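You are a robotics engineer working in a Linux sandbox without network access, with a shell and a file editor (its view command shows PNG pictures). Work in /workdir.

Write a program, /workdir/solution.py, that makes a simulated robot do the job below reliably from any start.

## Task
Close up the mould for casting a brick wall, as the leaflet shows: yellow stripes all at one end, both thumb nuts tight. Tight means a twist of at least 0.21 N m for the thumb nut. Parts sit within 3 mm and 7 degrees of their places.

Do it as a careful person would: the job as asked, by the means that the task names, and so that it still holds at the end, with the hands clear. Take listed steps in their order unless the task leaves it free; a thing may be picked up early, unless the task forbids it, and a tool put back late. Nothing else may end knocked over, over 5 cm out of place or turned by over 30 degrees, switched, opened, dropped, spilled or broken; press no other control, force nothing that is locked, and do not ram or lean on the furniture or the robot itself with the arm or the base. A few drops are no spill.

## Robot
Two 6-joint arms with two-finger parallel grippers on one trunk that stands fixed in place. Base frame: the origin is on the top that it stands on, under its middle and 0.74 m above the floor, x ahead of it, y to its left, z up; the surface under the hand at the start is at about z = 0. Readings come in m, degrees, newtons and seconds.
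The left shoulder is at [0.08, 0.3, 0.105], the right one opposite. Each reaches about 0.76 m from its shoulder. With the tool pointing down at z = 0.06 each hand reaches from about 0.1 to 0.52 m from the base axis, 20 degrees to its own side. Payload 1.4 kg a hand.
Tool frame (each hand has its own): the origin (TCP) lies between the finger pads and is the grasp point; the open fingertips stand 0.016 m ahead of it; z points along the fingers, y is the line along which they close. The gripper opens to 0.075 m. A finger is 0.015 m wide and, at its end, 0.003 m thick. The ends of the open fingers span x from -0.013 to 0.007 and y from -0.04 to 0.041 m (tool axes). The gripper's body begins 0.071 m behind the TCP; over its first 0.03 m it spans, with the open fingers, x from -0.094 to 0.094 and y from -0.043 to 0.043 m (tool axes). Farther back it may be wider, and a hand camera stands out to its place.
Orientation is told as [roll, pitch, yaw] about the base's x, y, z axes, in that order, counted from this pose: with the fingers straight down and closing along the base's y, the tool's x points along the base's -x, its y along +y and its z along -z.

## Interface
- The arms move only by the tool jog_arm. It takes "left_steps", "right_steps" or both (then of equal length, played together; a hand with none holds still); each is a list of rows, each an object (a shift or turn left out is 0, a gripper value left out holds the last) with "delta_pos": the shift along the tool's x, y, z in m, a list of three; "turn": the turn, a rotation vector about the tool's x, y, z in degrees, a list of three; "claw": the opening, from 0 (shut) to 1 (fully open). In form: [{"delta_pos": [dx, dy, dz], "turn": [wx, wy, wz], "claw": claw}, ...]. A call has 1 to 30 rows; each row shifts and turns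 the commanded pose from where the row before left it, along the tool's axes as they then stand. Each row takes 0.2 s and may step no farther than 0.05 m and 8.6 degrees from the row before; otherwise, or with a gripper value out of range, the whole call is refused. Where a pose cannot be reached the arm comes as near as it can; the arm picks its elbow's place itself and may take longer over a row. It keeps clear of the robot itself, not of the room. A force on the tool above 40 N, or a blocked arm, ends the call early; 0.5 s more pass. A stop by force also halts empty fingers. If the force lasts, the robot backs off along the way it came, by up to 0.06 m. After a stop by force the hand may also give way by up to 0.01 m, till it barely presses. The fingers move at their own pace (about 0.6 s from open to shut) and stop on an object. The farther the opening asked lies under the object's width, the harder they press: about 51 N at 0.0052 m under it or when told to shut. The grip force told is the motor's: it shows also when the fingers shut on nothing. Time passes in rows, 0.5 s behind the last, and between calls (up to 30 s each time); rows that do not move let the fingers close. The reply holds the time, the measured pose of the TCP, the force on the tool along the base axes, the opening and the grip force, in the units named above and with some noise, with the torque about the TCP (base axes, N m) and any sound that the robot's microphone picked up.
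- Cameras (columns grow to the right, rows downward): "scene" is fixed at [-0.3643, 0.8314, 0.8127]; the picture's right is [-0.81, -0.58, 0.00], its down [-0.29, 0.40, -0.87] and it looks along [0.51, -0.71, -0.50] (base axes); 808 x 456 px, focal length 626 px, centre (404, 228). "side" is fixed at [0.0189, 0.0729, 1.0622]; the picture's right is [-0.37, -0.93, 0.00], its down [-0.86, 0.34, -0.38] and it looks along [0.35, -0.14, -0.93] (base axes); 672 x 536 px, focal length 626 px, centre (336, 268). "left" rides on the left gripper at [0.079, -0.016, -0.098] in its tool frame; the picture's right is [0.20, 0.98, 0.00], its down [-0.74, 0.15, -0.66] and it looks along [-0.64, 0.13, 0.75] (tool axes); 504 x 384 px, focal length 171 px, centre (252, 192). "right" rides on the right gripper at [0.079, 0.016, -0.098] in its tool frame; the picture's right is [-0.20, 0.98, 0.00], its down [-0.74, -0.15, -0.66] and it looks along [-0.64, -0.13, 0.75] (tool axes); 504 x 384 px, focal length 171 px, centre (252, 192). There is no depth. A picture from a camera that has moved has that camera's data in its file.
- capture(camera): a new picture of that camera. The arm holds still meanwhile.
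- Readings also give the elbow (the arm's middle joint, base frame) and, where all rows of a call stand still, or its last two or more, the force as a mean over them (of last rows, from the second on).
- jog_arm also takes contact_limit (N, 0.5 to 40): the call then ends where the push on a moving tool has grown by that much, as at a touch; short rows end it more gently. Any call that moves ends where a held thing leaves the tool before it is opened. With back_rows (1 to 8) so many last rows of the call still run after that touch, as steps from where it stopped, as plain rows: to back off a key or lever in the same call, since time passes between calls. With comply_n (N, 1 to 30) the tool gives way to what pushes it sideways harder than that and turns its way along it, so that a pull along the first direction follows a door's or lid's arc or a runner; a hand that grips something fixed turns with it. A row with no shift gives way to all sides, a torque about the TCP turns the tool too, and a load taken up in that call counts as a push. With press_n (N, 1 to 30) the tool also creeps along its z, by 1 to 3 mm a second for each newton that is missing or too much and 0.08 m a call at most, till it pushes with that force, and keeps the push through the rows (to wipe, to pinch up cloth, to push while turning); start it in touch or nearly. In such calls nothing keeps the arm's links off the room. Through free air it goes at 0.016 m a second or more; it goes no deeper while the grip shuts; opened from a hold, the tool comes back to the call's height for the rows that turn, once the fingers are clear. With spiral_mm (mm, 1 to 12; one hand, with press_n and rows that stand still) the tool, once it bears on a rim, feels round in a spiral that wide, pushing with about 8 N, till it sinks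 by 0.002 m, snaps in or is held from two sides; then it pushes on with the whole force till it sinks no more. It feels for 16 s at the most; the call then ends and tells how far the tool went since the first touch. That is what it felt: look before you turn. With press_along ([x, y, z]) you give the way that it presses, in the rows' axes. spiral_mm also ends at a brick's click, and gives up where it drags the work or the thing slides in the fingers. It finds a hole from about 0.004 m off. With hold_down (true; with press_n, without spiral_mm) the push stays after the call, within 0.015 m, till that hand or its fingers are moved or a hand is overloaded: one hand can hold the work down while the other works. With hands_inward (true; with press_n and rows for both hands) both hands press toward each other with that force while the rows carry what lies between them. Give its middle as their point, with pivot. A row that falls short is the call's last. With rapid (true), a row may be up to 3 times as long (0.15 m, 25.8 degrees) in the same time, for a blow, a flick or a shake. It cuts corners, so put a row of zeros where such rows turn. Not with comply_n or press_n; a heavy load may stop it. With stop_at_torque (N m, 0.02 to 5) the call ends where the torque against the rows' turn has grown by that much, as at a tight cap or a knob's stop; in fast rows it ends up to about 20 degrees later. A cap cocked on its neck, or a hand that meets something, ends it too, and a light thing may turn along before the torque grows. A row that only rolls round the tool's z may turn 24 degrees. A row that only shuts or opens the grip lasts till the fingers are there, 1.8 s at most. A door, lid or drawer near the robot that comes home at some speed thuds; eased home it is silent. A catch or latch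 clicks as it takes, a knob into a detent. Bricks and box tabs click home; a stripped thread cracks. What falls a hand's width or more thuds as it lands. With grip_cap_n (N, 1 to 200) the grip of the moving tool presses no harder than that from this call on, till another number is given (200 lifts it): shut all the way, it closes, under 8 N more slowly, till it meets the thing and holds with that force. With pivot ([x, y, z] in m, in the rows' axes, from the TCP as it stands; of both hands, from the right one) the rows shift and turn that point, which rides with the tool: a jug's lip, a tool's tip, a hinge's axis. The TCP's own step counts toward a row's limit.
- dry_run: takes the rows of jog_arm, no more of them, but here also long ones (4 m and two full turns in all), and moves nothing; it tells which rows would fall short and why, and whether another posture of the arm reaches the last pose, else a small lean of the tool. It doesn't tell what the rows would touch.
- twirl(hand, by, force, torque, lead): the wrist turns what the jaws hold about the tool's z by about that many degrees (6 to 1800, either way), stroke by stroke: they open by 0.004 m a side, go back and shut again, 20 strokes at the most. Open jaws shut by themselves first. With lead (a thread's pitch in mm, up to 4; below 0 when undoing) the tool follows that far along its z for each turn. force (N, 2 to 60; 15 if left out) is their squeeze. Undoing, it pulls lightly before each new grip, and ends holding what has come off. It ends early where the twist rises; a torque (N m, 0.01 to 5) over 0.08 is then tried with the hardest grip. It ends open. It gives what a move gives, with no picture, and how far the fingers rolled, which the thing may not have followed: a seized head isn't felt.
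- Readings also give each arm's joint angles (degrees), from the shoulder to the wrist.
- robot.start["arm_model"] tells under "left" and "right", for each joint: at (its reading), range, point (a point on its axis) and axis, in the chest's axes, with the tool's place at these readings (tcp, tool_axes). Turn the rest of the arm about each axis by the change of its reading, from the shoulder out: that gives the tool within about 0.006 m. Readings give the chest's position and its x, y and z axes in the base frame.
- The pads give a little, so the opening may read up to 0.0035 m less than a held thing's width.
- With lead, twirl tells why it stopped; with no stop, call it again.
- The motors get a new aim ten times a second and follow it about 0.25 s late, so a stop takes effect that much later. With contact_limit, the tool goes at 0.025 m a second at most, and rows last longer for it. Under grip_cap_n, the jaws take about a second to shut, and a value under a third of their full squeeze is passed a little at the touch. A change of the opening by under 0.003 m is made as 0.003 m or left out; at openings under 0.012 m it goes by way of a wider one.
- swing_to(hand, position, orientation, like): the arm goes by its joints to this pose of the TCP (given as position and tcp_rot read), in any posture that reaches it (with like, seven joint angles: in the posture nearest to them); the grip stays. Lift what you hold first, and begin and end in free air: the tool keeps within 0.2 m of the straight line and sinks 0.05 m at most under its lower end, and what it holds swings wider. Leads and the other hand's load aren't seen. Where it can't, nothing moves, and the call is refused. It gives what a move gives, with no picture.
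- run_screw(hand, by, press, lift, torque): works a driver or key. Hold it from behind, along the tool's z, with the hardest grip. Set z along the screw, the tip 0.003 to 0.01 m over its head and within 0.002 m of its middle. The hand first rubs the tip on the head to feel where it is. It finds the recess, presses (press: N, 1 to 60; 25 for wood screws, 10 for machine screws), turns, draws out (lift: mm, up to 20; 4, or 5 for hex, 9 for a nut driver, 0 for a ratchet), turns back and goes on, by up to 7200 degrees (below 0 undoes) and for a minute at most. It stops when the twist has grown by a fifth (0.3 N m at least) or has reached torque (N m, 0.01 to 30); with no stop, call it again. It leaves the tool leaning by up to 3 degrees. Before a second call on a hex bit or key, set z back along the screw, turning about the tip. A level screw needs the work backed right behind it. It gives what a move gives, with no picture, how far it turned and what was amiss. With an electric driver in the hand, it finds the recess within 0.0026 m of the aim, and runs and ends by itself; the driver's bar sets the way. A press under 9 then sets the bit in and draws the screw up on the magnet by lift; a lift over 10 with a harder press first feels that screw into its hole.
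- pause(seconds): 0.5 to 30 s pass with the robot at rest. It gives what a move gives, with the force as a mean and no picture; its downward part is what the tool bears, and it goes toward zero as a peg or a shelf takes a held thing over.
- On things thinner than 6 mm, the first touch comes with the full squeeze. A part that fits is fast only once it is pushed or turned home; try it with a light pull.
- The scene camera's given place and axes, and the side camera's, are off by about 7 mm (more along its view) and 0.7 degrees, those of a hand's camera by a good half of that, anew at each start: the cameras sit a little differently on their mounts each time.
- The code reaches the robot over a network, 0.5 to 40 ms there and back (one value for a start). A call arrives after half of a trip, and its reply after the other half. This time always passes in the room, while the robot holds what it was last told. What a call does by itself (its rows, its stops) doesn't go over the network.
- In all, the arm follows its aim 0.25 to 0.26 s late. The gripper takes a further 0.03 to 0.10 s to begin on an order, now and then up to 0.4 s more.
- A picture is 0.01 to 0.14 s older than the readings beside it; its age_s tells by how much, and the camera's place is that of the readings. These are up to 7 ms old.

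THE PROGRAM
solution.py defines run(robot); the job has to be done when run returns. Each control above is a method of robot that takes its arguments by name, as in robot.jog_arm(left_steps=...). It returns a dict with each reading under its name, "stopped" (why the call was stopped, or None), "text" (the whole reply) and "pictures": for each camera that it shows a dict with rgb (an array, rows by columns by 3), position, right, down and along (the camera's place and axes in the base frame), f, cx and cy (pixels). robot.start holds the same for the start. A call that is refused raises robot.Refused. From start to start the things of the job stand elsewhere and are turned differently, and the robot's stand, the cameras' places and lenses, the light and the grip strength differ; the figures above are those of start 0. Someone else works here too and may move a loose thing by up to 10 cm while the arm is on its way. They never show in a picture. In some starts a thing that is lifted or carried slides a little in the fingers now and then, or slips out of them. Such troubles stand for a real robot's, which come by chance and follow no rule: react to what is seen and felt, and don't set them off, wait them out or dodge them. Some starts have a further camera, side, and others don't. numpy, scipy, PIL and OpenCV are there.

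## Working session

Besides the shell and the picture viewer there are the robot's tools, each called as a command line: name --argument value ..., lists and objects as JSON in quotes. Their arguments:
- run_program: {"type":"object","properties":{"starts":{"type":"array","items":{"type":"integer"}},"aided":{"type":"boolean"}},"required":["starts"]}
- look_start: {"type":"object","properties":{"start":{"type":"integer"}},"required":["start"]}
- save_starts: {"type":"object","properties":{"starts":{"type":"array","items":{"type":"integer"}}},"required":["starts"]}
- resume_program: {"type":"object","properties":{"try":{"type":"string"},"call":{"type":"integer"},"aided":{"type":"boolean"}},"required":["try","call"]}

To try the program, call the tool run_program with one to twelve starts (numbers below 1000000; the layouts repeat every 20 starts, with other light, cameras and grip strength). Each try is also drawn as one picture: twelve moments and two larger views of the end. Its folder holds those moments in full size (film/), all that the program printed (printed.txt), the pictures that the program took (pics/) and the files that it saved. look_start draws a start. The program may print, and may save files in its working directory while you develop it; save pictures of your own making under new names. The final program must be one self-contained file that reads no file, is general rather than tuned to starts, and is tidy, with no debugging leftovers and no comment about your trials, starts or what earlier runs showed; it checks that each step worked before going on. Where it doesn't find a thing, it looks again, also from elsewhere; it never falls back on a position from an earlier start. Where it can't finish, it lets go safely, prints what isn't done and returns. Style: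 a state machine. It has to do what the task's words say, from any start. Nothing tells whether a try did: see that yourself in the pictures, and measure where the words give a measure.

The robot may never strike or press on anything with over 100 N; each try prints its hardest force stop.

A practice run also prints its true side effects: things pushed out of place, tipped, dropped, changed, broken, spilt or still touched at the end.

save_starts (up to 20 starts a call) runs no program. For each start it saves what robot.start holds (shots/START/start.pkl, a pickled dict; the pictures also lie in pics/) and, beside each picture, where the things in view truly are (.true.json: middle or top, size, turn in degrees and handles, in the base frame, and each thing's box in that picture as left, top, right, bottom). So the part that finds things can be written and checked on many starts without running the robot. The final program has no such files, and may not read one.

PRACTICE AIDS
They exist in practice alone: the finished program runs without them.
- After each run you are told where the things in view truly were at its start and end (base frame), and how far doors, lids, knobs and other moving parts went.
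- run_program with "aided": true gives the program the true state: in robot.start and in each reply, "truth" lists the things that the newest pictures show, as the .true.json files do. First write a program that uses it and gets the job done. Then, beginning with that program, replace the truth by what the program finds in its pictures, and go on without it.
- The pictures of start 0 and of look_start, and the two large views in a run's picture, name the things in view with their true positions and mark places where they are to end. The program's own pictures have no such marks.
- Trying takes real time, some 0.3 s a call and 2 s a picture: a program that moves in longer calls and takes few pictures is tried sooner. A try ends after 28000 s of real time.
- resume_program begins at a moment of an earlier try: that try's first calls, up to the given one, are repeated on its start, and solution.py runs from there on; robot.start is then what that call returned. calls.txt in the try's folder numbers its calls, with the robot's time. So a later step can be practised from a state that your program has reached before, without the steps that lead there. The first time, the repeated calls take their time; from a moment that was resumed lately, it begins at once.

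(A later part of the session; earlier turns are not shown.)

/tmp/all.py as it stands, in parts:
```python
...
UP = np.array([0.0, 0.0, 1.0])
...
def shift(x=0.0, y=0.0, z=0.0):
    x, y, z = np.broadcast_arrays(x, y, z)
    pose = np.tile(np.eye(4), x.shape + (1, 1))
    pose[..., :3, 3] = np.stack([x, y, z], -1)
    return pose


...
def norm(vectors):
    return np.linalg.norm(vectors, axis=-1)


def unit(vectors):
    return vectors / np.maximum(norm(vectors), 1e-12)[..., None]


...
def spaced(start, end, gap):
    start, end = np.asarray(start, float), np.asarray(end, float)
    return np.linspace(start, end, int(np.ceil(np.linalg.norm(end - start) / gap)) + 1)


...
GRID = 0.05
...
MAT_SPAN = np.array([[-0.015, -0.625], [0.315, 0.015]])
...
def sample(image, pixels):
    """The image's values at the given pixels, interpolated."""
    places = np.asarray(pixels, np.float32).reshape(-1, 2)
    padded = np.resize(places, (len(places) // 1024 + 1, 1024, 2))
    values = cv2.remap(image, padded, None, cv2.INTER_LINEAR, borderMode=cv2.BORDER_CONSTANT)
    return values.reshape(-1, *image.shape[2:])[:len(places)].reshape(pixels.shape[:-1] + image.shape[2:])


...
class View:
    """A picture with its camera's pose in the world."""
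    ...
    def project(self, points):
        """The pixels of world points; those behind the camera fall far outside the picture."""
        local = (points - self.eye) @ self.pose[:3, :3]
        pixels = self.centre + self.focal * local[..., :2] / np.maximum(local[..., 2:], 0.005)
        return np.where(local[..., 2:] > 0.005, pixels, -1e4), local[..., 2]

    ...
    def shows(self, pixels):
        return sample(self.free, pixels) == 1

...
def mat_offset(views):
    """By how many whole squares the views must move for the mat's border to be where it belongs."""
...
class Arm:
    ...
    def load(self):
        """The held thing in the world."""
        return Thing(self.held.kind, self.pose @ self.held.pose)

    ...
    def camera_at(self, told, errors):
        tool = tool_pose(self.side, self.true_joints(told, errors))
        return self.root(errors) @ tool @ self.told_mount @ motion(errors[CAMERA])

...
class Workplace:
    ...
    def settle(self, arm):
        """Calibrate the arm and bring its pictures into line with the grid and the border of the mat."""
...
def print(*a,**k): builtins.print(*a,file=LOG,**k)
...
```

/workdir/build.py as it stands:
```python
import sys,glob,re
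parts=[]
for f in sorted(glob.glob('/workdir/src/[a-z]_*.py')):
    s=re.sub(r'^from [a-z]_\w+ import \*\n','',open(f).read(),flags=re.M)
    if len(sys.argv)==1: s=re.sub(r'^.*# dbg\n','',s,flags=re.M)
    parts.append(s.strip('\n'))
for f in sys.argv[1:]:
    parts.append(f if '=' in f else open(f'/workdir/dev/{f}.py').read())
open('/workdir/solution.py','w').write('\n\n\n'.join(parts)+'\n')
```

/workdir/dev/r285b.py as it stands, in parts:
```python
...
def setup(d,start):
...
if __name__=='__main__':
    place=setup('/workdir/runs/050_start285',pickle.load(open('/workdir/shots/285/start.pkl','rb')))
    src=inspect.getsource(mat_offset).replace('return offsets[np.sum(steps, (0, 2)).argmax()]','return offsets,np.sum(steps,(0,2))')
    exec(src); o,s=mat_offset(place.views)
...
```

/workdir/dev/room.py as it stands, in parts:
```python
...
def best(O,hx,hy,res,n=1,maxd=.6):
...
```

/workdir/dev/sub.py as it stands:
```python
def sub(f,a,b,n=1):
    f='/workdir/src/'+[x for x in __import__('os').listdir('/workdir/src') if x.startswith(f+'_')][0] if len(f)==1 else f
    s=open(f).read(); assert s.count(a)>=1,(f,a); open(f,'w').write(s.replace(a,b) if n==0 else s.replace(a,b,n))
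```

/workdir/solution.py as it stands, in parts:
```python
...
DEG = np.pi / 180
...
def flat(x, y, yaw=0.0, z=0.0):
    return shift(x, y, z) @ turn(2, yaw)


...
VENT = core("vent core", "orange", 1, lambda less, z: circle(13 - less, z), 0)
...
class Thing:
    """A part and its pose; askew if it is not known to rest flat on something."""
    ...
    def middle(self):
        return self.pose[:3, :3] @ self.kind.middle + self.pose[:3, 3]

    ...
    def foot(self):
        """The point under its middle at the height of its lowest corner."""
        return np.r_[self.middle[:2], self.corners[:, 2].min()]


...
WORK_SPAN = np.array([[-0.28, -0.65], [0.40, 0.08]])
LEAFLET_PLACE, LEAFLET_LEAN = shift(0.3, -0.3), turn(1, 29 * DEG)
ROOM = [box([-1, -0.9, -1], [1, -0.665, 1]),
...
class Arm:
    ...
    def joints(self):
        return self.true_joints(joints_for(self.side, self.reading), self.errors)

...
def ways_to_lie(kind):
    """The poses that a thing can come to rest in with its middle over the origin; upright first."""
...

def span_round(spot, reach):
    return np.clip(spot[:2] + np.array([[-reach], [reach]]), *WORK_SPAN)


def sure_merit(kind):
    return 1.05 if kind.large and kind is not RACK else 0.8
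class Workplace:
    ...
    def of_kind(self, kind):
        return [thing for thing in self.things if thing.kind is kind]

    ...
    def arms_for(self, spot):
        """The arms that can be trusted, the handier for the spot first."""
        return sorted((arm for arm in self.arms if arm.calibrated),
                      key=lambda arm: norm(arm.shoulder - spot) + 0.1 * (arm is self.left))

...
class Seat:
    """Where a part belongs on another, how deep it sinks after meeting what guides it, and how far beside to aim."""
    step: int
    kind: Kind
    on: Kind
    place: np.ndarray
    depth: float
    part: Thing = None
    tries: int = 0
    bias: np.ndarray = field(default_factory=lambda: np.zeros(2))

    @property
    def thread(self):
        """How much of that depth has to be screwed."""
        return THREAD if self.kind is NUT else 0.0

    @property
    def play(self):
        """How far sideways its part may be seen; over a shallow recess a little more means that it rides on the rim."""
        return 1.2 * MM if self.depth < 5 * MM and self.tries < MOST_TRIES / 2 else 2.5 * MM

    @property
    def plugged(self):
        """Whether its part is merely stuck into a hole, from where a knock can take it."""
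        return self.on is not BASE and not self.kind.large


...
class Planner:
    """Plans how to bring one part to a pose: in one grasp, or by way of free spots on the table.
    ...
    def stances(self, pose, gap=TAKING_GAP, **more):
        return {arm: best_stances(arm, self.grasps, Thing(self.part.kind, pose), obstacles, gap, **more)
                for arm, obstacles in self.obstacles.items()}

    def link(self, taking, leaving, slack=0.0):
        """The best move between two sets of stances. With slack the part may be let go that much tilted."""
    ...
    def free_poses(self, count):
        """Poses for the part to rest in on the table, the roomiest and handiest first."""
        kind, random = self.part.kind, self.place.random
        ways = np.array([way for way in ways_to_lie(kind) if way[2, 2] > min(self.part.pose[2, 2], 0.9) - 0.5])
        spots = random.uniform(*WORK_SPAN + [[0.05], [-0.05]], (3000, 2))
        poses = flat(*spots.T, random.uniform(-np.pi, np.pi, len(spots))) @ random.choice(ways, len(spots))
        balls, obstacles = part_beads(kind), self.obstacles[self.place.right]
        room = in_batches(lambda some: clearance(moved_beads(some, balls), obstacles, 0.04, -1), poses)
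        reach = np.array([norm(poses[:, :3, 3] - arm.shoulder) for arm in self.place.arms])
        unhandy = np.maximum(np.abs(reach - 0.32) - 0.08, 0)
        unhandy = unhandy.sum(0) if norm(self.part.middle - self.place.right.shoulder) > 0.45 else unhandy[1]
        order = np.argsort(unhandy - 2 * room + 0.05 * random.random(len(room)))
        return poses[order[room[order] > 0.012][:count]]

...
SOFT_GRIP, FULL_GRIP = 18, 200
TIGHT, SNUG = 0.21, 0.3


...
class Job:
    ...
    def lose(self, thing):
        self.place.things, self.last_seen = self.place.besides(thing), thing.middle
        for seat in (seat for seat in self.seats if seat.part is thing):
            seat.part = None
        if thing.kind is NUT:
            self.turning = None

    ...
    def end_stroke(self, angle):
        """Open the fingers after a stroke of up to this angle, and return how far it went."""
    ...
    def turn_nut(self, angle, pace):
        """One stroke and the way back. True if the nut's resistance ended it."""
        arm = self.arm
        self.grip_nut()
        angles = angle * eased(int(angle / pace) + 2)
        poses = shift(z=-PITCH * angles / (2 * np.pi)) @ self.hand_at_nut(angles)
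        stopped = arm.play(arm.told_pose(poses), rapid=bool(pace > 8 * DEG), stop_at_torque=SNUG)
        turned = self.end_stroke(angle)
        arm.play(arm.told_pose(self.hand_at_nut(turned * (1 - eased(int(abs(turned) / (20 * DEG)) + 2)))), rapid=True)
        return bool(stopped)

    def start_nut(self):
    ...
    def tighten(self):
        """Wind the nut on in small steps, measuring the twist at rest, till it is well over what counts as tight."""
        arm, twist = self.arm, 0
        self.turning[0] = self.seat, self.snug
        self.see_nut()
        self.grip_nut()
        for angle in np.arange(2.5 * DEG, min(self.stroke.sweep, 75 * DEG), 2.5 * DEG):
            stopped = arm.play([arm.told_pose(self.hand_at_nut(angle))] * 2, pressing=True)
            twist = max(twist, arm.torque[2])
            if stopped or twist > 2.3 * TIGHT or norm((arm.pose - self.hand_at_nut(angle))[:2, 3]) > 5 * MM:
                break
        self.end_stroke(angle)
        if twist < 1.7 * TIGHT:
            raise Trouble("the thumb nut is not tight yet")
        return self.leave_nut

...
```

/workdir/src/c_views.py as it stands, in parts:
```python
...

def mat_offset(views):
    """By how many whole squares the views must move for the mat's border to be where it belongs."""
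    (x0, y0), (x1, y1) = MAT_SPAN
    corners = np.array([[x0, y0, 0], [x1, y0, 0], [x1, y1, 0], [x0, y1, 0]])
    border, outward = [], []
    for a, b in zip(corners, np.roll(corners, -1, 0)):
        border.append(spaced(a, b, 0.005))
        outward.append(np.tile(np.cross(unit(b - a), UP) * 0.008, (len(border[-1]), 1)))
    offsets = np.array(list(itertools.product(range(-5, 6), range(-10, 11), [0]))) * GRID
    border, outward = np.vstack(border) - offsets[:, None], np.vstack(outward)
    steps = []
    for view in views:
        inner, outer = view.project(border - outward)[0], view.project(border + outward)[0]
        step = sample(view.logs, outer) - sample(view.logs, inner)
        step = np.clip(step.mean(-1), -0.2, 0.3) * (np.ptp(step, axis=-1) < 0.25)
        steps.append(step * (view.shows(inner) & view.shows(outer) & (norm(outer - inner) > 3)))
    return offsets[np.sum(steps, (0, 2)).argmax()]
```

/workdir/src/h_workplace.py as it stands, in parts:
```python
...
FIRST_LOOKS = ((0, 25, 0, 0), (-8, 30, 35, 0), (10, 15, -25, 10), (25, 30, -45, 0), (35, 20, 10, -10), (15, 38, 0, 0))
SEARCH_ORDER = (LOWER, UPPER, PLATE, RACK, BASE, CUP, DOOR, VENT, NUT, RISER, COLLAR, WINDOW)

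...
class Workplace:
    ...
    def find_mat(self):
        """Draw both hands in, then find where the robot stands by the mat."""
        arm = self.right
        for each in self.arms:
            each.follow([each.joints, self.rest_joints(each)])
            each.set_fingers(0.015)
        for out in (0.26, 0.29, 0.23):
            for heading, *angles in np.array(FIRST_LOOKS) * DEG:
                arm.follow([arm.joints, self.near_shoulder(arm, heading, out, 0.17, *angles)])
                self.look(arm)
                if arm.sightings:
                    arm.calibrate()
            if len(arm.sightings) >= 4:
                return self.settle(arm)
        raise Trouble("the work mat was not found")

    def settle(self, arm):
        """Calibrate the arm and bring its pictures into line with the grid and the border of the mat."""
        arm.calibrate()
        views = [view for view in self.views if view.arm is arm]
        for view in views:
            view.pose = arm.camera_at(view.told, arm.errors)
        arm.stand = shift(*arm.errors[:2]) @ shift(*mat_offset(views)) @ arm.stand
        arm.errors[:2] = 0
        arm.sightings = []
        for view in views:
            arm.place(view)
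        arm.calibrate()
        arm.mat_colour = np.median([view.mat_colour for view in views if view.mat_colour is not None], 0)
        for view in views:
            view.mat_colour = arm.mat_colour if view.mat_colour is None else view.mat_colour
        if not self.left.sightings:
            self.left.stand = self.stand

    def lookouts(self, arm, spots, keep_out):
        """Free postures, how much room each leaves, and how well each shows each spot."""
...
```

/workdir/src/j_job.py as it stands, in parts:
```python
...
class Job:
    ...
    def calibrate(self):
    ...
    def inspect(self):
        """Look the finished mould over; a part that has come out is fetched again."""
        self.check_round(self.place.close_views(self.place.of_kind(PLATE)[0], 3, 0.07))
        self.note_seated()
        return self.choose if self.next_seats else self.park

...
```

View /workdir/v/m285b.png

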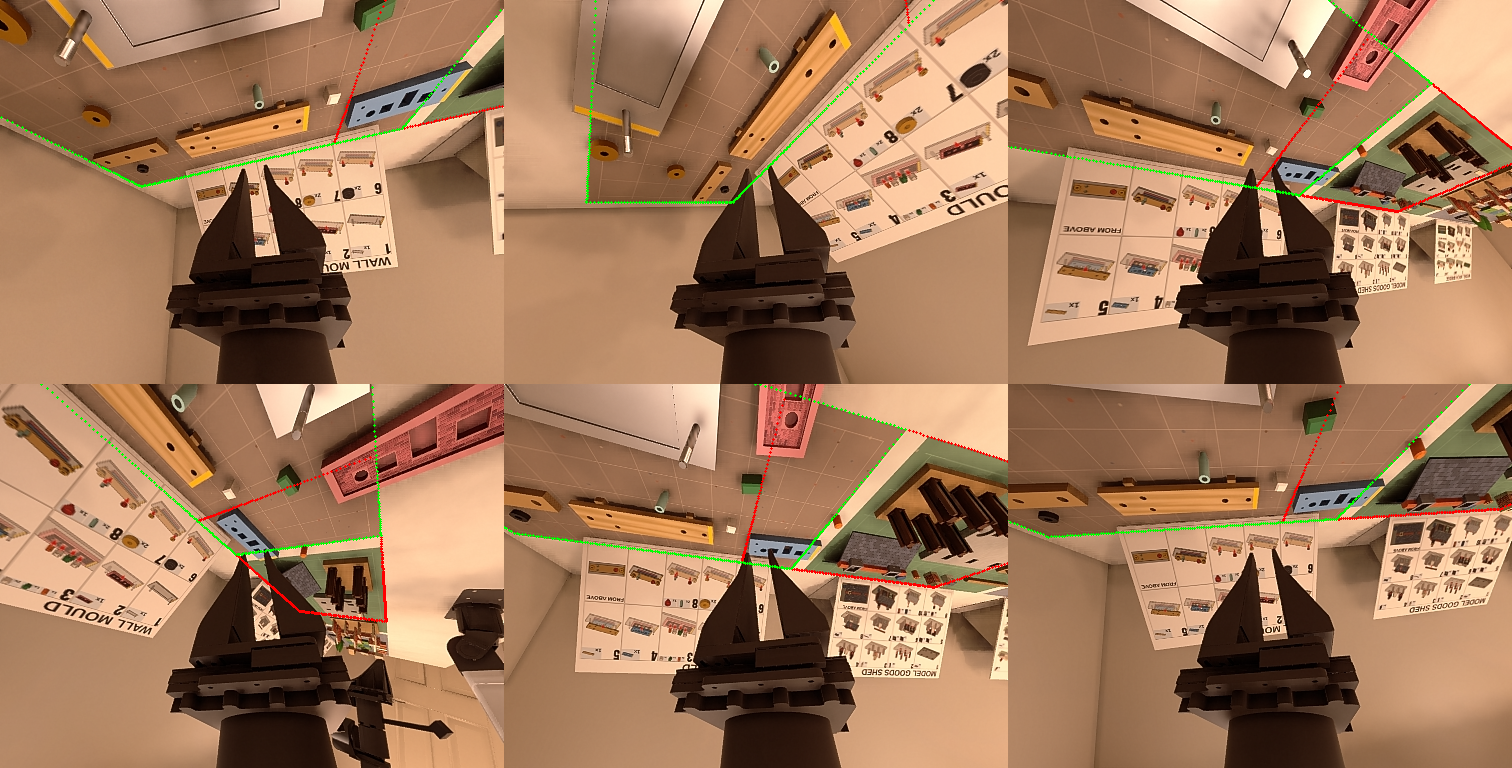

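```bash
cd /workdir && cat > dev/r285c.py <<'E'
from r285b import *
import multiprocessing as mp
start=pickle.load(open('/workdir/shots/285/start.pkl','rb'))
def job(d):
    try:
        place=setup(d,start)
        for v in place.views: v.arm=None; v.hand=None
        pickle.dump([dict(rgb=v.rgb,focal=v.focal,centre=v.centre,pose=v.pose,free=v.free,mat_colour=v.mat_colour,lines=v.lines) for v in place.views],open('/workdir/dev/mc/first_'+d.split('start')[1]+'.pkl','wb'))
        return len(place.right.sightings)
    except Exception as e: return str(e)[:30]
D={}
for d in sorted(glob.glob('/workdir/runs/0[2-5]*_start*')):
    if len(glob.glob(d+'/pics/*_right.png'))>20 and open(d+'/calls.txt').readline().startswith('1 ') and os.path.exists(d+'/pics/007_right.png'): D[d.split('start')[1]]=d
with mp.Pool(os.cpu_count()) as P: print(dict(zip(D,P.map(job,D.values()))))
E
export OMP_NUM_THREADS=1 OPENBLAS_NUM_THREADS=1; cd dev; nproc; time python3 r285c.py
```

```text
1Traceback (most recent call last):
  File "/workdir/dev/r285c.py", line 13, in <module>
    if len(glob.glob(d+'/pics/*_right.png'))>20 and open(d+'/calls.txt').readline().startswith('1 ') and os.path.exists(d+'/pics/007_right.png'): D[d.split('start')[1]]=d
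                                                    ~~~~^^^^^^^^^^^^^^^^
FileNotFoundError: [Errno 2] No such file or directory: '/workdir/runs/024_start123/calls.txt'

real	0m0.536s
user	0m0.481s
sys	0m0.044s
```

```bash
cd /workdir/dev && sed -i "s/ and open(d+'\/calls.txt').readline().startswith('1 ')//" r285c.py && export OMP_NUM_THREADS=1 OPENBLAS_NUM_THREADS=1; time python3 r285c.py; df -h /workdir | tail -1
```

```text
Still running in the background as job /tmp/bash_jobs.1000/2c252e318777 (pid 3960).
```

```bash
cd /workdir; cat /tmp/bash_jobs.1000/2c252e318777/{stdout,stderr,rc} 2>&1 | tail -8; ls dev/mc/first_* | wc -l; ps aux | grep r285c | head -3
```

```text
cat: /tmp/bash_jobs.1000/2c252e318777/rc: No such file or directory
52
```

```bash
cd /workdir/dev; kill -- -$(cat /tmp/bash_jobs.1000/2c252e318777/pid); sleep 1; ls mc/first_* | sed 's/.*_//; s/.pkl//' | tr '\n' ' '; cat > r285d.py <<'E'
from r285b import *
def views_of(f):
    V=[]
    for d in pickle.load(open(f,'rb')):
        v=View.__new__(View); v.__dict__.update(d); V.append(v)
    return V
def scores(views,new):
    (x0, y0), (x1, y1) = MAT_SPAN
    corners = np.array([[x0, y0, 0], [x1, y0, 0], [x1, y1, 0], [x0, y1, 0]])
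    border, outward = [], []
    for a, b in zip(corners, np.roll(corners, -1, 0)):
        border.append(spaced(a, b, 0.005))
        outward.append(np.tile(np.cross(unit(b - a), UP) * 0.008, (len(border[-1]), 1)))
    offsets = np.array(list(itertools.product(range(-5, 6), range(-10, 11), [0]))) * GRID
    border, outward = np.vstack(border) - offsets[:, None], np.vstack(outward)
    steps = []
    colour=np.median([v.mat_colour for v in views if v.mat_colour is not None],0)
    for view in views:
        inner, outer = view.project(border - outward)[0], view.project(border + outward)[0]
        inside=sample(view.logs, inner)
        step = sample(view.logs, outer) - inside
        step = np.clip(step.mean(-1), -0.2, 0.3) * (np.ptp(step, axis=-1) < 0.25)
        if new: step*=np.ptp(inside-colour,axis=-1)<new
        steps.append(step * (view.shows(inner) & view.shows(outer) & (norm(outer - inner) > 3)))
    return offsets,np.sum(steps,(0,2))
for f in sorted(glob.glob('mc/first_*')):
    V=views_of(f); print(f[9:12],end=' ')
    for new in (0,.2,.12):
        o,s=scores(V,new); i,j=np.argsort(-s)[:2]; print('%d,%d %.0f %.2f'%(*np.round(o[i,:2]/GRID),s[i],s[j]/s[i]),end=' | ')
    print()
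E
export OMP_NUM_THREADS=1 OPENBLAS_NUM_THREADS=1; timeout 500 python3 r285d.py
```

```text
120 122 123 124 125 126 127 128 129 130 131 132 133 134 135 140 142 153 155 161 164 168 173 176 177 178 179 202 203 205 206 207 209 211 227 231 236 240 241 249 252 258 262 264 268 269 270 273 275 277 304 308 120 -5,-4 218 0.62 | -5,-4 213 0.61 | -5,-4 187 0.58 | 
122 -5,2 245 0.87 | -5,2 234 0.70 | -5,2 233 0.70 | 
123 -4,1 234 0.79 | -4,1 227 0.68 | -4,1 221 0.69 | 
124 -5,-4 272 0.69 | -5,-4 260 0.66 | -5,-4 254 0.68 | 
125 -5,0 175 0.98 | -5,0 168 0.49 | -5,0 146 0.42 | 
126 -5,-2 208 0.79 | -5,-2 205 0.55 | -5,-2 158 0.43 | 
127 -4,-4 269 0.64 | -4,-4 271 0.66 | -4,-4 266 0.66 | 
128 -5,-4 269 0.66 | -5,-4 262 0.65 | -5,-4 256 0.66 | 
129 -5,-3 184 0.63 | -5,-3 182 0.62 | -5,-3 155 0.59 | 
130 -5,-4 284 0.68 | -5,-4 275 0.67 | -5,-4 267 0.69 | 
131 -5,-4 238 0.64 | -5,-4 223 0.62 | -5,-4 181 0.55 | 
132 -5,-4 287 0.75 | -5,-4 276 0.70 | -5,-4 269 0.70 | 
133 -3,-2 159 0.70 | -3,-2 158 0.53 | -3,-2 119 0.60 | 
134 -5,-4 290 0.75 | -5,-4 275 0.70 | -5,-4 268 0.72 | 
135 -4,-2 186 0.68 | -4,-2 184 0.47 | -4,-2 145 0.54 | 
140 -5,-4 215 0.64 | -5,-4 210 0.62 | -5,-4 177 0.59 | 
142 -5,2 254 0.87 | -5,2 242 0.69 | -5,2 241 0.70 | 
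153 -3,-2 168 0.71 | -3,-2 166 0.53 | -3,-2 124 0.61 | 
155 -4,-2 178 0.70 | -4,-2 177 0.46 | -4,-2 144 0.54 | 
161 -5,-3 315 0.64 | -5,-3 307 0.62 | -5,-3 301 0.63 | 
164 -5,-4 270 0.70 | -5,-4 259 0.67 | -5,-4 253 0.68 | 
168 -5,-4 278 0.65 | -5,-4 268 0.65 | -5,-4 261 0.66 | 
173 -3,-2 156 0.71 | -3,-2 151 0.52 | -3,-2 113 0.63 | 
176 -3,-4 213 0.80 | -3,-4 205 0.79 | -3,-4 203 0.80 | 
177 -5,-4 272 0.70 | -5,-4 275 0.65 | -5,-4 269 0.66 | 
178 -5,-4 217 0.71 | -5,-4 213 0.55 | -5,-4 169 0.49 | 
179 -5,0 242 0.86 | -5,0 230 0.78 | -5,0 223 0.78 | 
202 -5,2 247 0.87 | -5,2 235 0.70 | -5,2 234 0.71 | 
203 -4,1 237 0.78 | -4,1 230 0.69 | -4,1 227 0.69 | 
205 -5,0 166 0.98 | -5,0 157 0.47 | -5,0 136 0.44 | 
206 -5,-2 227 0.75 | -5,-2 224 0.53 | -5,-2 186 0.44 | 
207 -4,-4 248 0.67 | -4,-4 251 0.66 | -4,-4 242 0.66 | 
209 -5,-3 212 0.59 | -5,-3 209 0.59 | -5,-3 173 0.57 | 
211 -5,-4 236 0.65 | -5,-4 221 0.63 | -5,-4 202 0.61 | 
227 -4,-4 257 0.65 | -4,-4 258 0.65 | -4,-4 254 0.66 | 
231 -5,-4 243 0.64 | -5,-4 226 0.64 | -5,-4 186 0.59 | 
236 -3,-4 209 0.83 | -3,-4 205 0.81 | -3,-4 198 0.82 | 
240 -5,-4 215 0.64 | -5,-4 207 0.62 | -5,-4 180 0.58 | 
241 -5,-4 309 0.64 | -5,-4 301 0.62 | -5,-4 294 0.63 | 
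249 -5,-3 198 0.61 | -5,-3 197 0.60 | -5,-3 172 0.57 | 
252 -5,-4 281 0.76 | -5,-4 271 0.69 | -5,-4 267 0.70 | 
258 -5,-4 220 0.70 | -5,-4 216 0.55 | -5,-4 174 0.51 | 
262 -5,2 256 0.86 | -5,2 244 0.71 | -5,2 243 0.71 | 
264 -5,-4 279 0.69 | -5,-4 267 0.67 | -5,-4 260 0.69 | 
268 -5,-4 274 0.66 | -5,-4 264 0.66 | -5,-4 259 0.66 | 
269 -5,-3 187 0.63 | -5,-3 180 0.62 | -5,-3 154 0.58 | 
270 -5,-4 283 0.68 | -5,-4 274 0.67 | -5,-4 267 0.68 | 
273 -3,-2 159 0.70 | -3,-2 159 0.52 | -3,-2 118 0.62 | 
275 -4,-2 174 0.73 | -4,-2 149 0.49 | -4,-2 130 0.56 | 
277 -5,-4 277 0.71 | -5,-4 280 0.67 | -5,-4 275 0.67 | 
304 -5,-4 265 0.68 | -5,-4 253 0.67 | -5,-4 249 0.68 | 
308 -5,-4 269 0.65 | -5,-4 260 0.65 | -5,-4 257 0.65 | 
```

```bash
cd /workdir && python3 - <<'E'
exec(open('/workdir/dev/sub.py').read())
sub('c','''def mat_offset(views):
    """By how many whole squares the views must move for the mat's border to be where it belongs."""''','''def mat_offset(views, colour):
    """By how many whole squares the views must move for the mat of this colour to have its border where it belongs."""''')
sub('c','itertools.product(range(-5, 6), range(-10, 11), [0])','itertools.product(range(-8, 3), range(-10, 11), [0])')
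sub('c','''        step = sample(view.logs, outer) - sample(view.logs, inner)
        step = np.clip(step.mean(-1), -0.2, 0.3) * (np.ptp(step, axis=-1) < 0.25)
        steps.append(step * (view.shows(inner) & view.shows(outer) & (norm(outer - inner) > 3)))
''','''        inside = sample(view.logs, inner)
        step = sample(view.logs, outer) - inside
        counts = view.shows(inner) & view.shows(outer) & (norm(outer - inner) > 3)
        counts &= (np.ptp(inside - colour, axis=-1) < 0.2) & (np.ptp(step, axis=-1) < 0.25)
        steps.append(np.clip(step.mean(-1), -0.2, 0.3) * counts)
''')
sub('h','''        views = [view for view in self.views if view.arm is arm]
        for view in views:
            view.pose = arm.camera_at(view.told, arm.errors)
        arm.stand = shift(*arm.errors[:2]) @ shift(*mat_offset(views)) @ arm.stand
        arm.errors[:2] = 0
        arm.sightings = []
        for view in views:
            arm.place(view)
        arm.calibrate()
        arm.mat_colour = np.median([view.mat_colour for view in views if view.mat_colour is not None], 0)
        for view in views:
            view.mat_colour = arm.mat_colour if view.mat_colour is None else view.mat_colour
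        if not self.left.sightings:
''','''        views = [view for view in self.views if view.arm is arm]
        arm.mat_colour = np.median([view.mat_colour for view in views if view.mat_colour is not None], 0)
        for view in views:
            view.pose = arm.camera_at(view.told, arm.errors)
            view.mat_colour = arm.mat_colour if view.mat_colour is None else view.mat_colour
        arm.stand = shift(*arm.errors[:2]) @ shift(*mat_offset(views, arm.mat_colour)) @ arm.stand
        arm.errors[:2] = 0
        arm.sightings = []
        for view in views:
            arm.place(view)
        if len(arm.sightings) >= ENOUGH_SIGHTINGS:
            arm.calibrate()
        else:
            arm.calibrated = False
        if not self.left.sightings:
''')
sub('h','''            if len(arm.sightings) >= 4:
                return self.settle(arm)''','''            if len(arm.sightings) >= ENOUGH_SIGHTINGS:
                return self.settle(arm)''')
sub('h','''        if len(arm.sightings) >= 4:
            arm.calibrated = True''','''        if len(arm.sightings) >= ENOUGH_SIGHTINGS:
            arm.calibrated = True''')
sub('h','''SEARCH_ORDER = (''','''ENOUGH_SIGHTINGS = 4
SEARCH_ORDER = (''')
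E
cd dev; cat > r285e.py <<'E'
from r285b import *
def views_of(f):
    V=[]
    for d in pickle.load(open(f,'rb')):
        v=View.__new__(View); v.__dict__.update(d); V.append(v)
    return V
exec(inspect.getsource(mat_offset).replace('return offsets[np.sum(steps, (0, 2)).argmax()]','return offsets,np.sum(steps,(0,2))'))
def show(n,V):
    o,s=mat_offset(V,np.median([v.mat_colour for v in V if v.mat_colour is not None],0)); i,j=np.argsort(-s)[:2]; print(n,'%d,%d (%d,%d) %.2f'%(*np.round(o[i,:2]/GRID),*np.round(o[j,:2]/GRID),s[j]/s[i]),end=' | ')
show('285',setup('/workdir/runs/050_start285',pickle.load(open('/workdir/shots/285/start.pkl','rb'))).views)
for f in sorted(glob.glob('mc/first_*'))[-24:]: show(f[9:12],views_of(f))
E
export OMP_NUM_THREADS=1 OPENBLAS_NUM_THREADS=1; timeout 500 python3 r285e.py; rm mc/first_*; df -h /workdir | tail -1; free -m
```

```text
285 -5,0 (-5,-1) 0.54 | 203 -4,1 (-4,0) 0.69 | 205 -5,0 (-5,-1) 0.47 | 206 -5,-2 (-5,-1) 0.53 | 207 -4,-4 (-4,-5) 0.66 | 209 -5,-3 (-5,-2) 0.59 | 211 -5,-4 (-5,-3) 0.63 | 227 -4,-4 (-4,-5) 0.65 | 231 -5,-4 (-5,-3) 0.64 | 236 -3,-4 (-3,-3) 0.81 | 240 -5,-4 (-5,-3) 0.62 | 241 -5,-4 (-5,-3) 0.62 | 249 -5,-3 (-5,-2) 0.60 | 252 -5,-4 (-5,-3) 0.69 | 258 -5,-4 (-5,-8) 0.55 | 262 -5,2 (-5,1) 0.71 | 264 -5,-4 (-5,-3) 0.67 | 268 -5,-4 (-5,-3) 0.66 | 269 -5,-3 (-5,-2) 0.62 | 270 -5,-4 (-5,-3) 0.67 | 273 -3,-2 (-3,-1) 0.52 | 275 -4,-2 (-5,-2) 0.49 | 277 -5,-4 (-5,-3) 0.67 | 304 -5,-4 (-5,-3) 0.67 | 308 -5,-4 (-5,-3) 0.65 | /dev/vda        252G   13G   69G  16% /
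               total        used        free      shared  buff/cache   available
Mem:            3984         391        3480          13         385        3593
Swap:              0           0           0
```

```bash
cd /workdir && cat src/e_planning.py; sed -n 268,290p src/b_shapes.py; grep -n "WORK_SPAN" src/*.py | cut -c1-170; cat dev/seq.py
```

```text
from d_arm import *


# ---------------------------------------------------------------------------
# Finding free ways and places to look from.
# ---------------------------------------------------------------------------

WAY_MARGIN, WAY_HEIGHT = 0.016, 0.042
LINK_COUNT = sum(len(balls) for balls in LINK_BEADS.values())
JOINT_COST = np.array([1.0, 1.0, 1.0, 0.5, 0.5, 0.25])


def clearance(balls, obstacles, limit=0.04, floor=0.0):
    """For each set of balls its least distance to the obstacles and to the table, up to the limit."""
    sets = balls.reshape(-1, *balls.shape[-2:])
    least = np.minimum((sets[..., 2] - sets[..., 3]).min(1) - floor, limit)
    for first in range(0, sets.shape[1], 32):
        centres, radii = sets[:, first:first + 32, :3], sets[:, first:first + 32, 3]
        middle = centres.mean(1)
        reach = (norm(centres - middle[:, None]) + radii).max(1)
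        for obstacle in obstacles:
            near = np.flatnonzero(obstacle.distance(middle) - reach < least)
            if len(near):
                least[near] = np.minimum(least[near], (obstacle.distance(centres[near]) - radii[near]).min(1))
    return least.reshape(balls.shape[:-2])


def arm_clearance(arm, joints, balls, obstacles, limit=0.04):
    """The clearance of balls on the arm from the obstacles, and of the hand from the robot's own body."""
    true, told = arm.frames(joints), link_frames(arm.side, arm.told_joints(joints))
    hand = moved_beads(inverse(true[-1]), balls[..., :-LINK_COUNT, :])
    own = [clearance(moved_beads(inverse(frames[1]) @ frames[-1], hand), UPPER_ARM_SHAPE, limit, -1)
           for frames in (true, told)]
    own.append(clearance(moved_beads(told[-1], hand), GUARDED_STAND, limit, -1))
    return np.min([*own, clearance(balls, obstacles, limit)], 0)


def hand_poses(arm, spots, lean=0.0, roll=0.0, side_lean=0.0):
    """Tool poses at the spots, leaning outward and sideways from straight down and rolled from the arm's heading."""
    heading = np.arctan2(*(spots - arm.shoulder)[..., 1::-1].T)
    return (flat(spots[..., 0], spots[..., 1], heading, spots[..., 2]) @ turn(1, -lean) @ turn(0, side_lean)
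            @ POINT_DOWN @ turn(2, roll))


def high_poses(arm, count, random):
    """Joint angles that put the hand somewhere over the table."""
    heading, out = random.uniform(-2.2, 2.2, count), random.uniform(0.12, 0.55, count)
    spots = np.c_[arm.shoulder[:2] + out[:, None] * np.c_[np.cos(heading), np.sin(heading)],
                  random.uniform(0.06, 0.24, count)]
    angles = random.uniform([-20, -115, -22], [50, 115, 22], (count, 3)) * DEG
    joints = arm.joints_at(hand_poses(arm, spots, *angles.T))
    return joints[arm.room(joints) > 4 * DEG]


def shortest_chain(nodes, passable):
    """A short chain of nodes from the first to the second whose links are all passable, or None.

    Links are tried as they are needed; one that fails makes those that pass near the same place dearer.
    """
    points = nodes * JOINT_COST
    links = points - points[:, None]
    lengths = norm(links)
    costs, passed = lengths + 0.1 * lengths ** 2 + 0.1, set()
    for _ in range(150):
        totals, before = dijkstra(costs, indices=1, return_predecessors=True)
        if np.isinf(totals[0]):
            break
        chain = [0]
        while chain[-1] != 1:
            chain.append(before[chain[-1]])
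        for a, b in zip(chain, chain[1:]):
            way = spaced(nodes[a], nodes[b], 2 * DEG)
            blocked = [] if (a, b) in passed else way[~passable(way)]
            if len(blocked):
                to_block = (blocked[len(blocked) // 2] * JOINT_COST - points)[:, None]
                share = np.clip((links * to_block).sum(-1) / (lengths ** 2 + 1e-9), 0, 1)
                costs += 0.1 * soft_weight(norm(to_block - share[..., None] * links), 0.25)
                costs[a, b] = costs[b, a] = np.inf
                break
            passed.add((a, b))
        else:
            return nodes[chain]
    return None


def free_way(arm, goal, obstacles, random):
    """Joint angles to pass through on a free way to the goal, or None. Only near its ends may it be tight or low."""
    ends = np.array([arm.joints, goal])
    end_tools, end_balls = arm.frames(ends)[-1], arm.beads(ends, arm.width, arm.held)
    end_room, end_height = arm_clearance(arm, ends, end_balls, obstacles), clearance(end_balls, [], 1)

    def free(joints):
        from_ends = norm(arm.frames(joints)[-1][:, None, :3, 3] - end_tools[:, :3, 3])
        room = np.minimum((end_room - 0.3 * np.abs(end_room) - MM + 0.08 * from_ends).min(1), WAY_MARGIN)
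        height = np.minimum((end_height - 3 * MM + 0.2 * from_ends).min(1), WAY_HEIGHT)
        balls = arm.beads(joints, arm.width, arm.held)
        return (arm_clearance(arm, joints, balls, obstacles, WAY_MARGIN) >= room) & (clearance(balls, [], 1) >= height)

    above = [arm.joints_at(shift(z=height) @ end_tools) for height in (0.02, 0.045, 0.07, 0.1)]
    above += [ends - [0, lift * DEG, 0, 0, 0, 0] for lift in (5, 12, 22)]
    near_ends = np.repeat(ends, 80, 0) + random.normal(0, 1, (160, 6)) * np.array([7, 12, 10, 12, 5, 12]) * DEG
    along = ends[0] + random.random((160, 1)) * (goal - ends[0]) + random.normal([0, -0.3, 0, 0, 0, 0], 0.25, (160, 6))
    drawn_in = random.uniform([0, -52, 100, 55, 85, -60], [0, -35, 135, 86, 95, 60], (20, 6)) * DEG
    swinging = [drawn_in + end * [1, 0, 0, 0, 0, 0] for end in ends]
    nodes = ends
    for more in (above, [near_ends, along, high_poses(arm, 400, random), *swinging]):
        more = np.vstack(more)
        more = more[arm.room(more) > DEG]
        nodes = np.vstack([nodes, more[in_batches(free, more)]]) if len(more) else nodes
        way = shortest_chain(nodes, free)
        if way is not None:
            return way
    return None


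def sharpness(arm, joints, spots):
    """How many pixels a millimetre at each spot would get from each posture; 0 if it is out of view or too near."""
    view = View(arm.lens, arm.mount)
    view.add_hand(arm.mount, arm.width, 10)
    view.free[:12] = view.free[:, :12] = view.free[:, -12:] = 0
    tools = arm.frames(joints)[-1]
    pixels, _ = view.project(carry(inverse(tools), spots))
    to_eye = (tools @ arm.mount)[:, None, :3, 3] - spots
    sharp = view.focal * MM / norm(to_eye) * np.sqrt(np.maximum(unit(to_eye)[..., 2], 0))
    return sharp * view.shows(pixels) * (norm(to_eye) > 0.11)
        return [box([-0.003, -0.213, 0], [0.03, 0.213, 0.303], thing.pose @ LEAFLET_LEAN)]
    return [Obstacle(thing.pose @ shift(*solid.middle), solid.half * (UP if solid.round else 1),
                     solid.half[0] * solid.round) for solid in thing.kind.screens]


# The pole between the arms leans back from its foot.
POLE = shift(z=0.08) @ turn(1, -17.7 * DEG)
STAND_BEADS = np.vstack(
    [beads([0, 0, 0], [0, 0, 0.08], 0.045), moved_beads(POLE, beads([0, 0, 0], [0, 0, 0.5], 0.028))]
    + [beads([x, y, 0], [x, y, 0.2], 0.055) for x, y, _ in SHOULDER.values()]
    + [beads([x, y - 0.07, -0.02], [x, y + 0.07, -0.02], 0.042, 0.5) for x, y, _ in SHOULDER.values()])


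def robot_stand(stand, foot_width, foot_height):
    obstacles = [column(0, 0, 0, 0.05, 0.052, stand), column(0, 0, 0, 0.12, 0.04, stand),
                 column(0, 0, 0, 0.8, 0.028, stand @ POLE)]
    for x, y, _ in SHOULDER.values():
        obstacles += [box([x - foot_width / 2, y - 0.104, 0], [x + foot_width / 2, y + 0.104, foot_height], stand),
                      column(x, y, 0, 0.14, 0.055, stand)]
    return obstacles


# What the robot itself keeps its hands out of, going by its own readings.
src/b_shapes.py:301:WORK_SPAN = np.array([[-0.28, -0.65], [0.40, 0.08]])
src/h_workplace.py:20:    return np.clip(spot[:2] + np.array([[-reach], [reach]]), *WORK_SPAN)
src/h_workplace.py:147:    def survey(self, arm, count, span=WORK_SPAN, height=0.0, keep_out=ANY_PART, earlier=()):
src/h_workplace.py:200:        for thing, worth in find(views, kind, self.things, 2 + 2 * kind.count, WORK_SPAN, kind.rest)[:3]:
src/i_moves.py:123:        spots = random.uniform(*WORK_SPAN + [[0.05], [-0.05]], (3000, 2))
src/j_job.py:187:        rounds = [(arm, 10, WORK_SPAN) for arm in place.arms_for(place.right.shoulder)]
import sys,json,glob,os,re,numpy as np
sys.path.insert(0,'/workdir'); import importlib.util
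d=glob.glob(f'/workdir/runs/{sys.argv[1]}*')[0]
sp=importlib.util.spec_from_file_location('s',d+'/solution.py'); s=importlib.util.module_from_spec(sp); sys.modules['s']=s; sp.loader.exec_module(s)
np.set_printoptions(suppress=True,precision=0,linewidth=200)
calls=[l.split() for l in open(d+'/calls.txt') if re.match(r'\s*\d',l)]
pics=sorted(glob.glob(d+'/pics/*.json'),key=lambda f:int(os.path.basename(f).split('_')[0]))
print(len(calls),sum(c[3]=='capture' for c in calls),len(pics),pics[-3:])
mount={}
caps=[c for c in calls if c[3]=='capture']; pics=[p for p in pics if not os.path.basename(p).startswith('000')]
P={c[0]:p for c,p in zip(caps,pics)}
def M(side):
    y=.016 if side=='right' else -.016; sg=1 if side=='right' else -1
    return s.camera_pose(dict(right=[-.2*sg,.98,0],down=[-.74,-.15*sg,-.66],along=[-.64,-.13*sg,.75],position=[.079,y,-.098]))
last=0;line='';prev=None
for c in calls:
    t=float(c[1])
    if c[3]=='capture':
        p=P[c[0]]; side='left' if 'left' in p else 'right'; T=s.camera_pose(json.load(open(p)))@np.linalg.inv(M(side))
        if line: print(c[0],os.path.basename(p)[:-5],f'{t:.0f}s',line,s.joints_for(side,T)/s.DEG,T[:3,3]*1000); line=''
    else: line+=f' {t-last:.1f}'
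    last=t
```

```bash
cd /workdir && export OMP_NUM_THREADS=1 OPENBLAS_NUM_THREADS=1; python3 dev/seq.py 050_start283 | awk '{t=$3+0} t>840 && t<1010' | cut -c1-140 | head -40
```

```text
630 679_right 845s  1.1 1.4 8.3 1.0 1.3 2.0 [ -20.  -13.  126.   69.   91. -113.] [ 252. -417.   83.]
642 691_right 859s  1.1 1.3 1.0 0.9 1.0 0.9 1.4 1.9 1.4 2.6 [  34.  -18.  120.   80.   89. -110.] [ 246. -224.  123.]
645 694_right 861s  2.1 [  32.  -17.  129.   70.   90. -110.] [ 250. -228.   83.]
656 705_right 879s  1.2 1.7 1.0 0.9 1.4 1.9 1.7 3.9 4.3 [-62.  -1. 115.  60.  93.   3.] [ 173. -521.   80.]
660 709_right 883s  2.5 1.4 [-63.   2. 121.  50.  94.  13.] [ 174. -527.   41.]
664 714_right 888s  2.1 3.1 [-27. -14. 121.  68.  95.  31.] [ 233. -379.  101.]
667 717_right 890s  1.4 [-27. -14. 123.  66.  95.  31.] [ 234. -379.   95.]
670 720_right 891s  1.1 [-27. -14. 123.  66.  95.  30.] [ 233. -380.   94.]
678 728_right 899s  1.7 1.3 1.0 0.9 1.2 1.9 [-26. -15. 117.  73.  95.  30.] [ 232. -377.  124.]
682 732_right 904s  2.1 3.0 [-39.  32.  81.  38. 127.  44.] [ 393. -666.   77.]
686 736_right 909s  2.7 1.3 [-41.  36.  83.  29. 126.  41.] [ 391. -689.   39.]
694 744_right 924s  2.1 5.0 1.7 1.3 2.0 3.8 [ 28.  -9. 113.  45.  90.  58.] [ 339. -111.  146.]
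697 747_right 927s  2.7 [ 15.  11.  95.  62.  90. 100.] [ 412. -156.  116.]
700 750_right 931s  3.9 [21. 12. 90. 66. 70.  6.] [ 345. -123.  140.]
703 753_right 934s  3.0 [ 27.   9.  89.  85.  70. -54.] [ 291. -152.  150.]
706 757_right 936s  2.0 [ 42.   9.  95.  61.  82. -11.] [296. -66. 119.]
709 760_right 942s  5.9 [33. 26. 84. 73. 88. 84.] [344. -56.  79.]
712 763_right 947s  4.5 [ 39.  17.  94.  36.  76. -19.] [382.  -0. 100.]
715 766_right 951s  3.5 [41. 22. 90. 73. 98. 55.] [297. -80.  74.]
718 769_right 954s  2.9 [ 48.  32.  70.  49. 109.  69.] [418.  71. 110.]
721 772_right 961s  7.5 [25. 35. 76. 71. 72. 89.] [390. -40.  70.]
724 775_right 967s  5.8 [ 37.  39.  57.  64.  91. -60.] [483. -33. 112.]
727 778_right 970s  3.0 [34. 21. 92. 19. 73. -0.] [454.  25. 120.]
730 781_right 973s  2.5 [ 26.  24.  92.  20.  78. -58.] [535. -70.  98.]
733 784_right 979s  6.0 [ 50.  20.  89.  44.  93. -43.] [369.  13. 102.]
736 787_right 983s  4.1 [50. 14. 91. 48. 71. 27.] [264.  56. 136.]
739 791_right 986s  3.1 [ 40.  -7. 126.  29. 106.  15.] [ 329. -120.   81.]
742 794_right 990s  3.2 [51. 37. 63. 67. 94. 94.] [342.  97.  98.]
745 797_right 999s  9.4 [ 52.   6.  98.  82. 108. -47.] [ 277. -154.  149.]
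748 800_right 1003s  4.1 [ 29.  -1. 100.  80.  97.  37.] [ 266. -180.  149.]
751 803_right 1007s  3.6 [ 30.  -3. 108.  65.  98. -45.] [ 320. -214.  127.]
```

```bash
cd /workdir && python3 - <<'E'
exec(open('/workdir/dev/sub.py').read())
sub('b','''LEAFLET_PLACE, LEAFLET_LEAN =''','''SIDE_SPAN = np.array([[-0.28, 0.06], [0.0, 0.5]])
LEAFLET_PLACE, LEAFLET_LEAN =''')
sub('h','''def span_round(spot, reach):
    return np.clip(spot[:2] + np.array([[-reach], [reach]]), *WORK_SPAN)
''','''def span_round(spot, reach):
    """A square of table round the spot that keeps off the neighbour's things."""
    span = SIDE_SPAN if spot[1] > WORK_SPAN[1, 1] and spot[0] < SIDE_SPAN[1, 0] else WORK_SPAN
    return np.clip(spot[:2] + np.array([[-reach], [reach]]), *span)
''')
sub('j','''        rounds = [(arm, 10, WORK_SPAN) for arm in place.arms_for(place.right.shoulder)]
''','''        arms = place.arms_for(place.right.shoulder)
        rounds = [(arm, 10, WORK_SPAN) for arm in arms] + [(arms[-1], 8, SIDE_SPAN)]
''')
sub('i','''        unhandy = unhandy.sum(0) if norm(self.part.middle - self.place.right.shoulder) > 0.45 else unhandy[1]
        order = np.argsort(unhandy - 2 * room + 0.05 * random.random(len(room)))
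''','''        from_left, from_right = (norm(self.part.middle - arm.shoulder) for arm in self.place.arms)
        unhandy = unhandy.sum(0) if from_right > 0.45 and from_left < 0.7 else unhandy[1]
        way = norm(poses[:, :3, 3] - self.part.middle)
        order = np.argsort(unhandy - 2 * room + 0.1 * way + 0.05 * random.random(len(room)))
''')
sub('i','''    tries: int = 0
    bias''','''    tries: int = 0
    windings: int = 0
    bias''')
sub('j','''        self.end_stroke(angle)
        if twist < 1.7 * TIGHT:
''','''        self.end_stroke(angle)
        self.seat.windings += 1
        if twist < (WELL_TIGHT if self.seat.windings < 4 else SURELY_TIGHT):
''')
sub('j','twist > 2.3 * TIGHT or','twist > WELL_TIGHT or')
sub('j','''TIGHT, SNUG = 0.21, 0.3
''','''# Twists as they are read, which includes the friction in the joints.
TIGHT, SNUG = 0.21, 0.3
SURELY_TIGHT, WELL_TIGHT = TIGHT + 0.15, TIGHT + 0.27
''')
E
cat > dev/tside.py <<'E'
_plan3=Job.plan
def plan3_(self):
    place=self.place
    if not self.__dict__.get('moved'):
        self.moved=True
        for k,spot,lie in SIDE_TEST(self):
            part=min(place.of_kind(k),key=lambda p:-p.middle[1]); P=Planner(place,part); taking=P.stances(part.pose); best=None
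            for _ in range(30):
                pose=flat(*(spot+RNG.normal(0,.02,2)),RNG.uniform(0,7))@ways_to_lie(k)[lie]
                mv=P.link(taking,P.stances(pose),31*DEG)
                if best is None or mv.cost<best.cost: best=mv
            print('SIDE',k.name,best.cost,best.arm.side)
            if np.isfinite(best.cost):
                best.spot=best.leaving@inverse(best.grasp.pose); best.spot[2,3]-=Thing(k,best.spot).foot[2]
                self.move,self.arm=best,best.arm; self.hide=part
                return self.approach
    if self.__dict__.get('hide'):
        part,self.hide=self.hide,None; print('HIDE',part.middle*1000); self.lose(part); self.last_seen=np.array([.1,-.2,0]); return self.choose
    return _plan3(self)
plan3_.__name__='plan'; Job.plan=plan3_
SIDE_TEST=lambda job:[(VENT,np.array([-.07,.2]),0)]
STOP=lambda job,s: any(x.part for x in job.seats if x.kind is VENT)
E
python3 build.py wrap tside; awk 'length>120' solution.py | grep -v dbg | head -3 | cut -c1-80
```

```text
                for row in k[sd+'_steps']: P=P@motion(np.r_[row['delta_pos'],np.
                print('   [reach]',s.n,[l for l in r['text'].split('\n') if 'out
                p=r['pictures'][k['camera']]; os.makedirs('im',exist_ok=True); p
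```

run_program --starts '[285,304]' --aided true

```text
start 285: the program ran to its end; ended at 546 s after 535 calls; force stops 0; side effects: none; picture: runs/052_start285/film.png
truly, at the start (base frame, m): mould clamp base middle [0.256, -0.323, 0.04], turned 86.0 degrees; lower mould half middle [0.193, -0.143, 0.009], turned 8.0 degrees; window core middle [0.401, -0.18, 0.013], turned -97.0 degrees; door core middle [0.314, -0.157, 0.013], turned -170.0 degrees; window core middle [0.161, -0.263, 0.013], turned 101.0 degrees; round vent core middle [0.35, 0.001, 0.013], turned 57.0 degrees; upper mould half middle [0.449, -0.063, 0.008], turned -86.0 degrees; plywood clamp plate middle [0.43, -0.325, 0.015], turned -90.0 degrees; pressure collar middle [0.473, -0.565, 0.005], turned 60.0 degrees; pouring cup middle [0.125, -0.543, 0.018], turned 109.0 degrees; air riser middle [0.364, -0.286, 0.019], turned 104.0 degrees; air riser middle [0.07, -0.538, 0.019], turned 32.0 degrees; thumb nut middle [0.235, -0.49, 0.008], turned 53.0 degrees; thumb nut middle [0.336, -0.515, 0.008], turned 64.0 degrees; water butt middle [0.475, 0.266, 0.015], turned -90.0 degrees; goods shed base middle [0.346, 0.35, 0.01], turned -90.0 degrees
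truly, at the end (base frame, m): mould clamp base middle [0.256, -0.323, 0.04], turned 86.0 degrees; lower mould half middle [0.255, -0.323, 0.018], turned 86.0 degrees; window core middle [0.401, -0.18, 0.013], turned -97.0 degrees; door core middle [0.314, -0.157, 0.013], turned -170.0 degrees; window core middle [0.249, -0.359, 0.027], turned -4.0 degrees; round vent core middle [0.252, -0.28, 0.027], turned -38.0 degrees; upper mould half middle [0.356, -0.066, 0.008], turned -84.0 degrees; plywood clamp plate middle [0.43, -0.325, 0.015], turned -90.0 degrees; pressure collar middle [0.473, -0.565, 0.005], turned 60.0 degrees; pressure collar middle [0.127, -0.457, 0.005], turned 73.0 degrees; pouring cup middle [0.125, -0.543, 0.018], turned 109.0 degrees; air riser middle [0.364, -0.286, 0.019], turned 104.0 degrees; air riser middle [0.07, -0.538, 0.019], turned 32.0 degrees; thumb nut middle [0.235, -0.49, 0.008], turned 53.0 degrees; thumb nut middle [0.336, -0.515, 0.008], turned 64.0 degrees; goods shed base middle [0.346, 0.35, 0.01], turned -90.0 degrees

start 304: the program ran to its end; ended at 788 s after 532 calls; force stops 0; side effects: none; picture: runs/052_start304/film.png
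truly, at the start (base frame, m): mould clamp base middle [0.288, -0.106, 0.04], turned -96.0 degrees; lower mould half middle [0.236, 0.154, 0.009], turned 17.0 degrees; window core middle [0.202, 0.016, 0.013], turned 39.0 degrees; door core middle [0.374, 0.002, 0.013], turned 90.0 degrees; window core middle [0.17, -0.11, 0.013], turned 25.0 degrees; round vent core middle [0.182, 0.07, 0.013], turned -138.0 degrees; upper mould half middle [0.436, 0.184, 0.008], turned -168.0 degrees; plywood clamp plate middle [0.43, -0.125, 0.015], turned -90.0 degrees; pressure collar middle [0.351, -0.395, 0.005], turned -32.0 degrees; pressure collar middle [0.175, -0.203, 0.005], turned -42.0 degrees; pouring cup middle [0.491, -0.298, 0.018], turned -37.0 degrees; air riser middle [0.241, -0.356, 0.019], turned 170.0 degrees; air riser middle [0.115, -0.198, 0.019], turned 168.0 degrees; thumb nut middle [0.305, -0.266, 0.008], turned 107.0 degrees; thumb nut middle [0.198, -0.313, 0.008], turned -49.0 degrees; slate roof middle [0.43, 0.335, 0.026], turned -90.0 degrees
truly, at the end (base frame, m): mould clamp base middle [0.288, -0.106, 0.04], turned -96.0 degrees; lower mould half middle [0.288, -0.106, 0.018], turned -96.0 degrees; window core middle [0.104, 0.014, 0.013], turned 35.0 degrees; door core middle [0.374, 0.002, 0.013], turned 90.0 degrees; window core middle [0.295, -0.071, 0.027], turned -7.0 degrees; round vent core middle [0.29, -0.149, 0.027], turned 168.0 degrees; upper mould half middle [0.436, 0.184, 0.008], turned -168.0 degrees; plywood clamp plate middle [0.43, -0.125, 0.015], turned -90.0 degrees; pressure collar middle [0.351, -0.395, 0.005], turned -32.0 degrees; pressure collar middle [0.175, -0.203, 0.005], turned -42.0 degrees; pouring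 cup middle [0.491, -0.298, 0.018], turned -37.0 degrees; air riser middle [0.241, -0.356, 0.019], turned 170.0 degrees; air riser middle [0.115, -0.198, 0.019], turned 168.0 degrees; thumb nut middle [0.305, -0.266, 0.008], turned 107.0 degrees; thumb nut middle [0.198, -0.313, 0.008], turned -49.0 degrees; grooved timber post middle [0.26, 0.373, 0.041], turned -90.0 degrees
```

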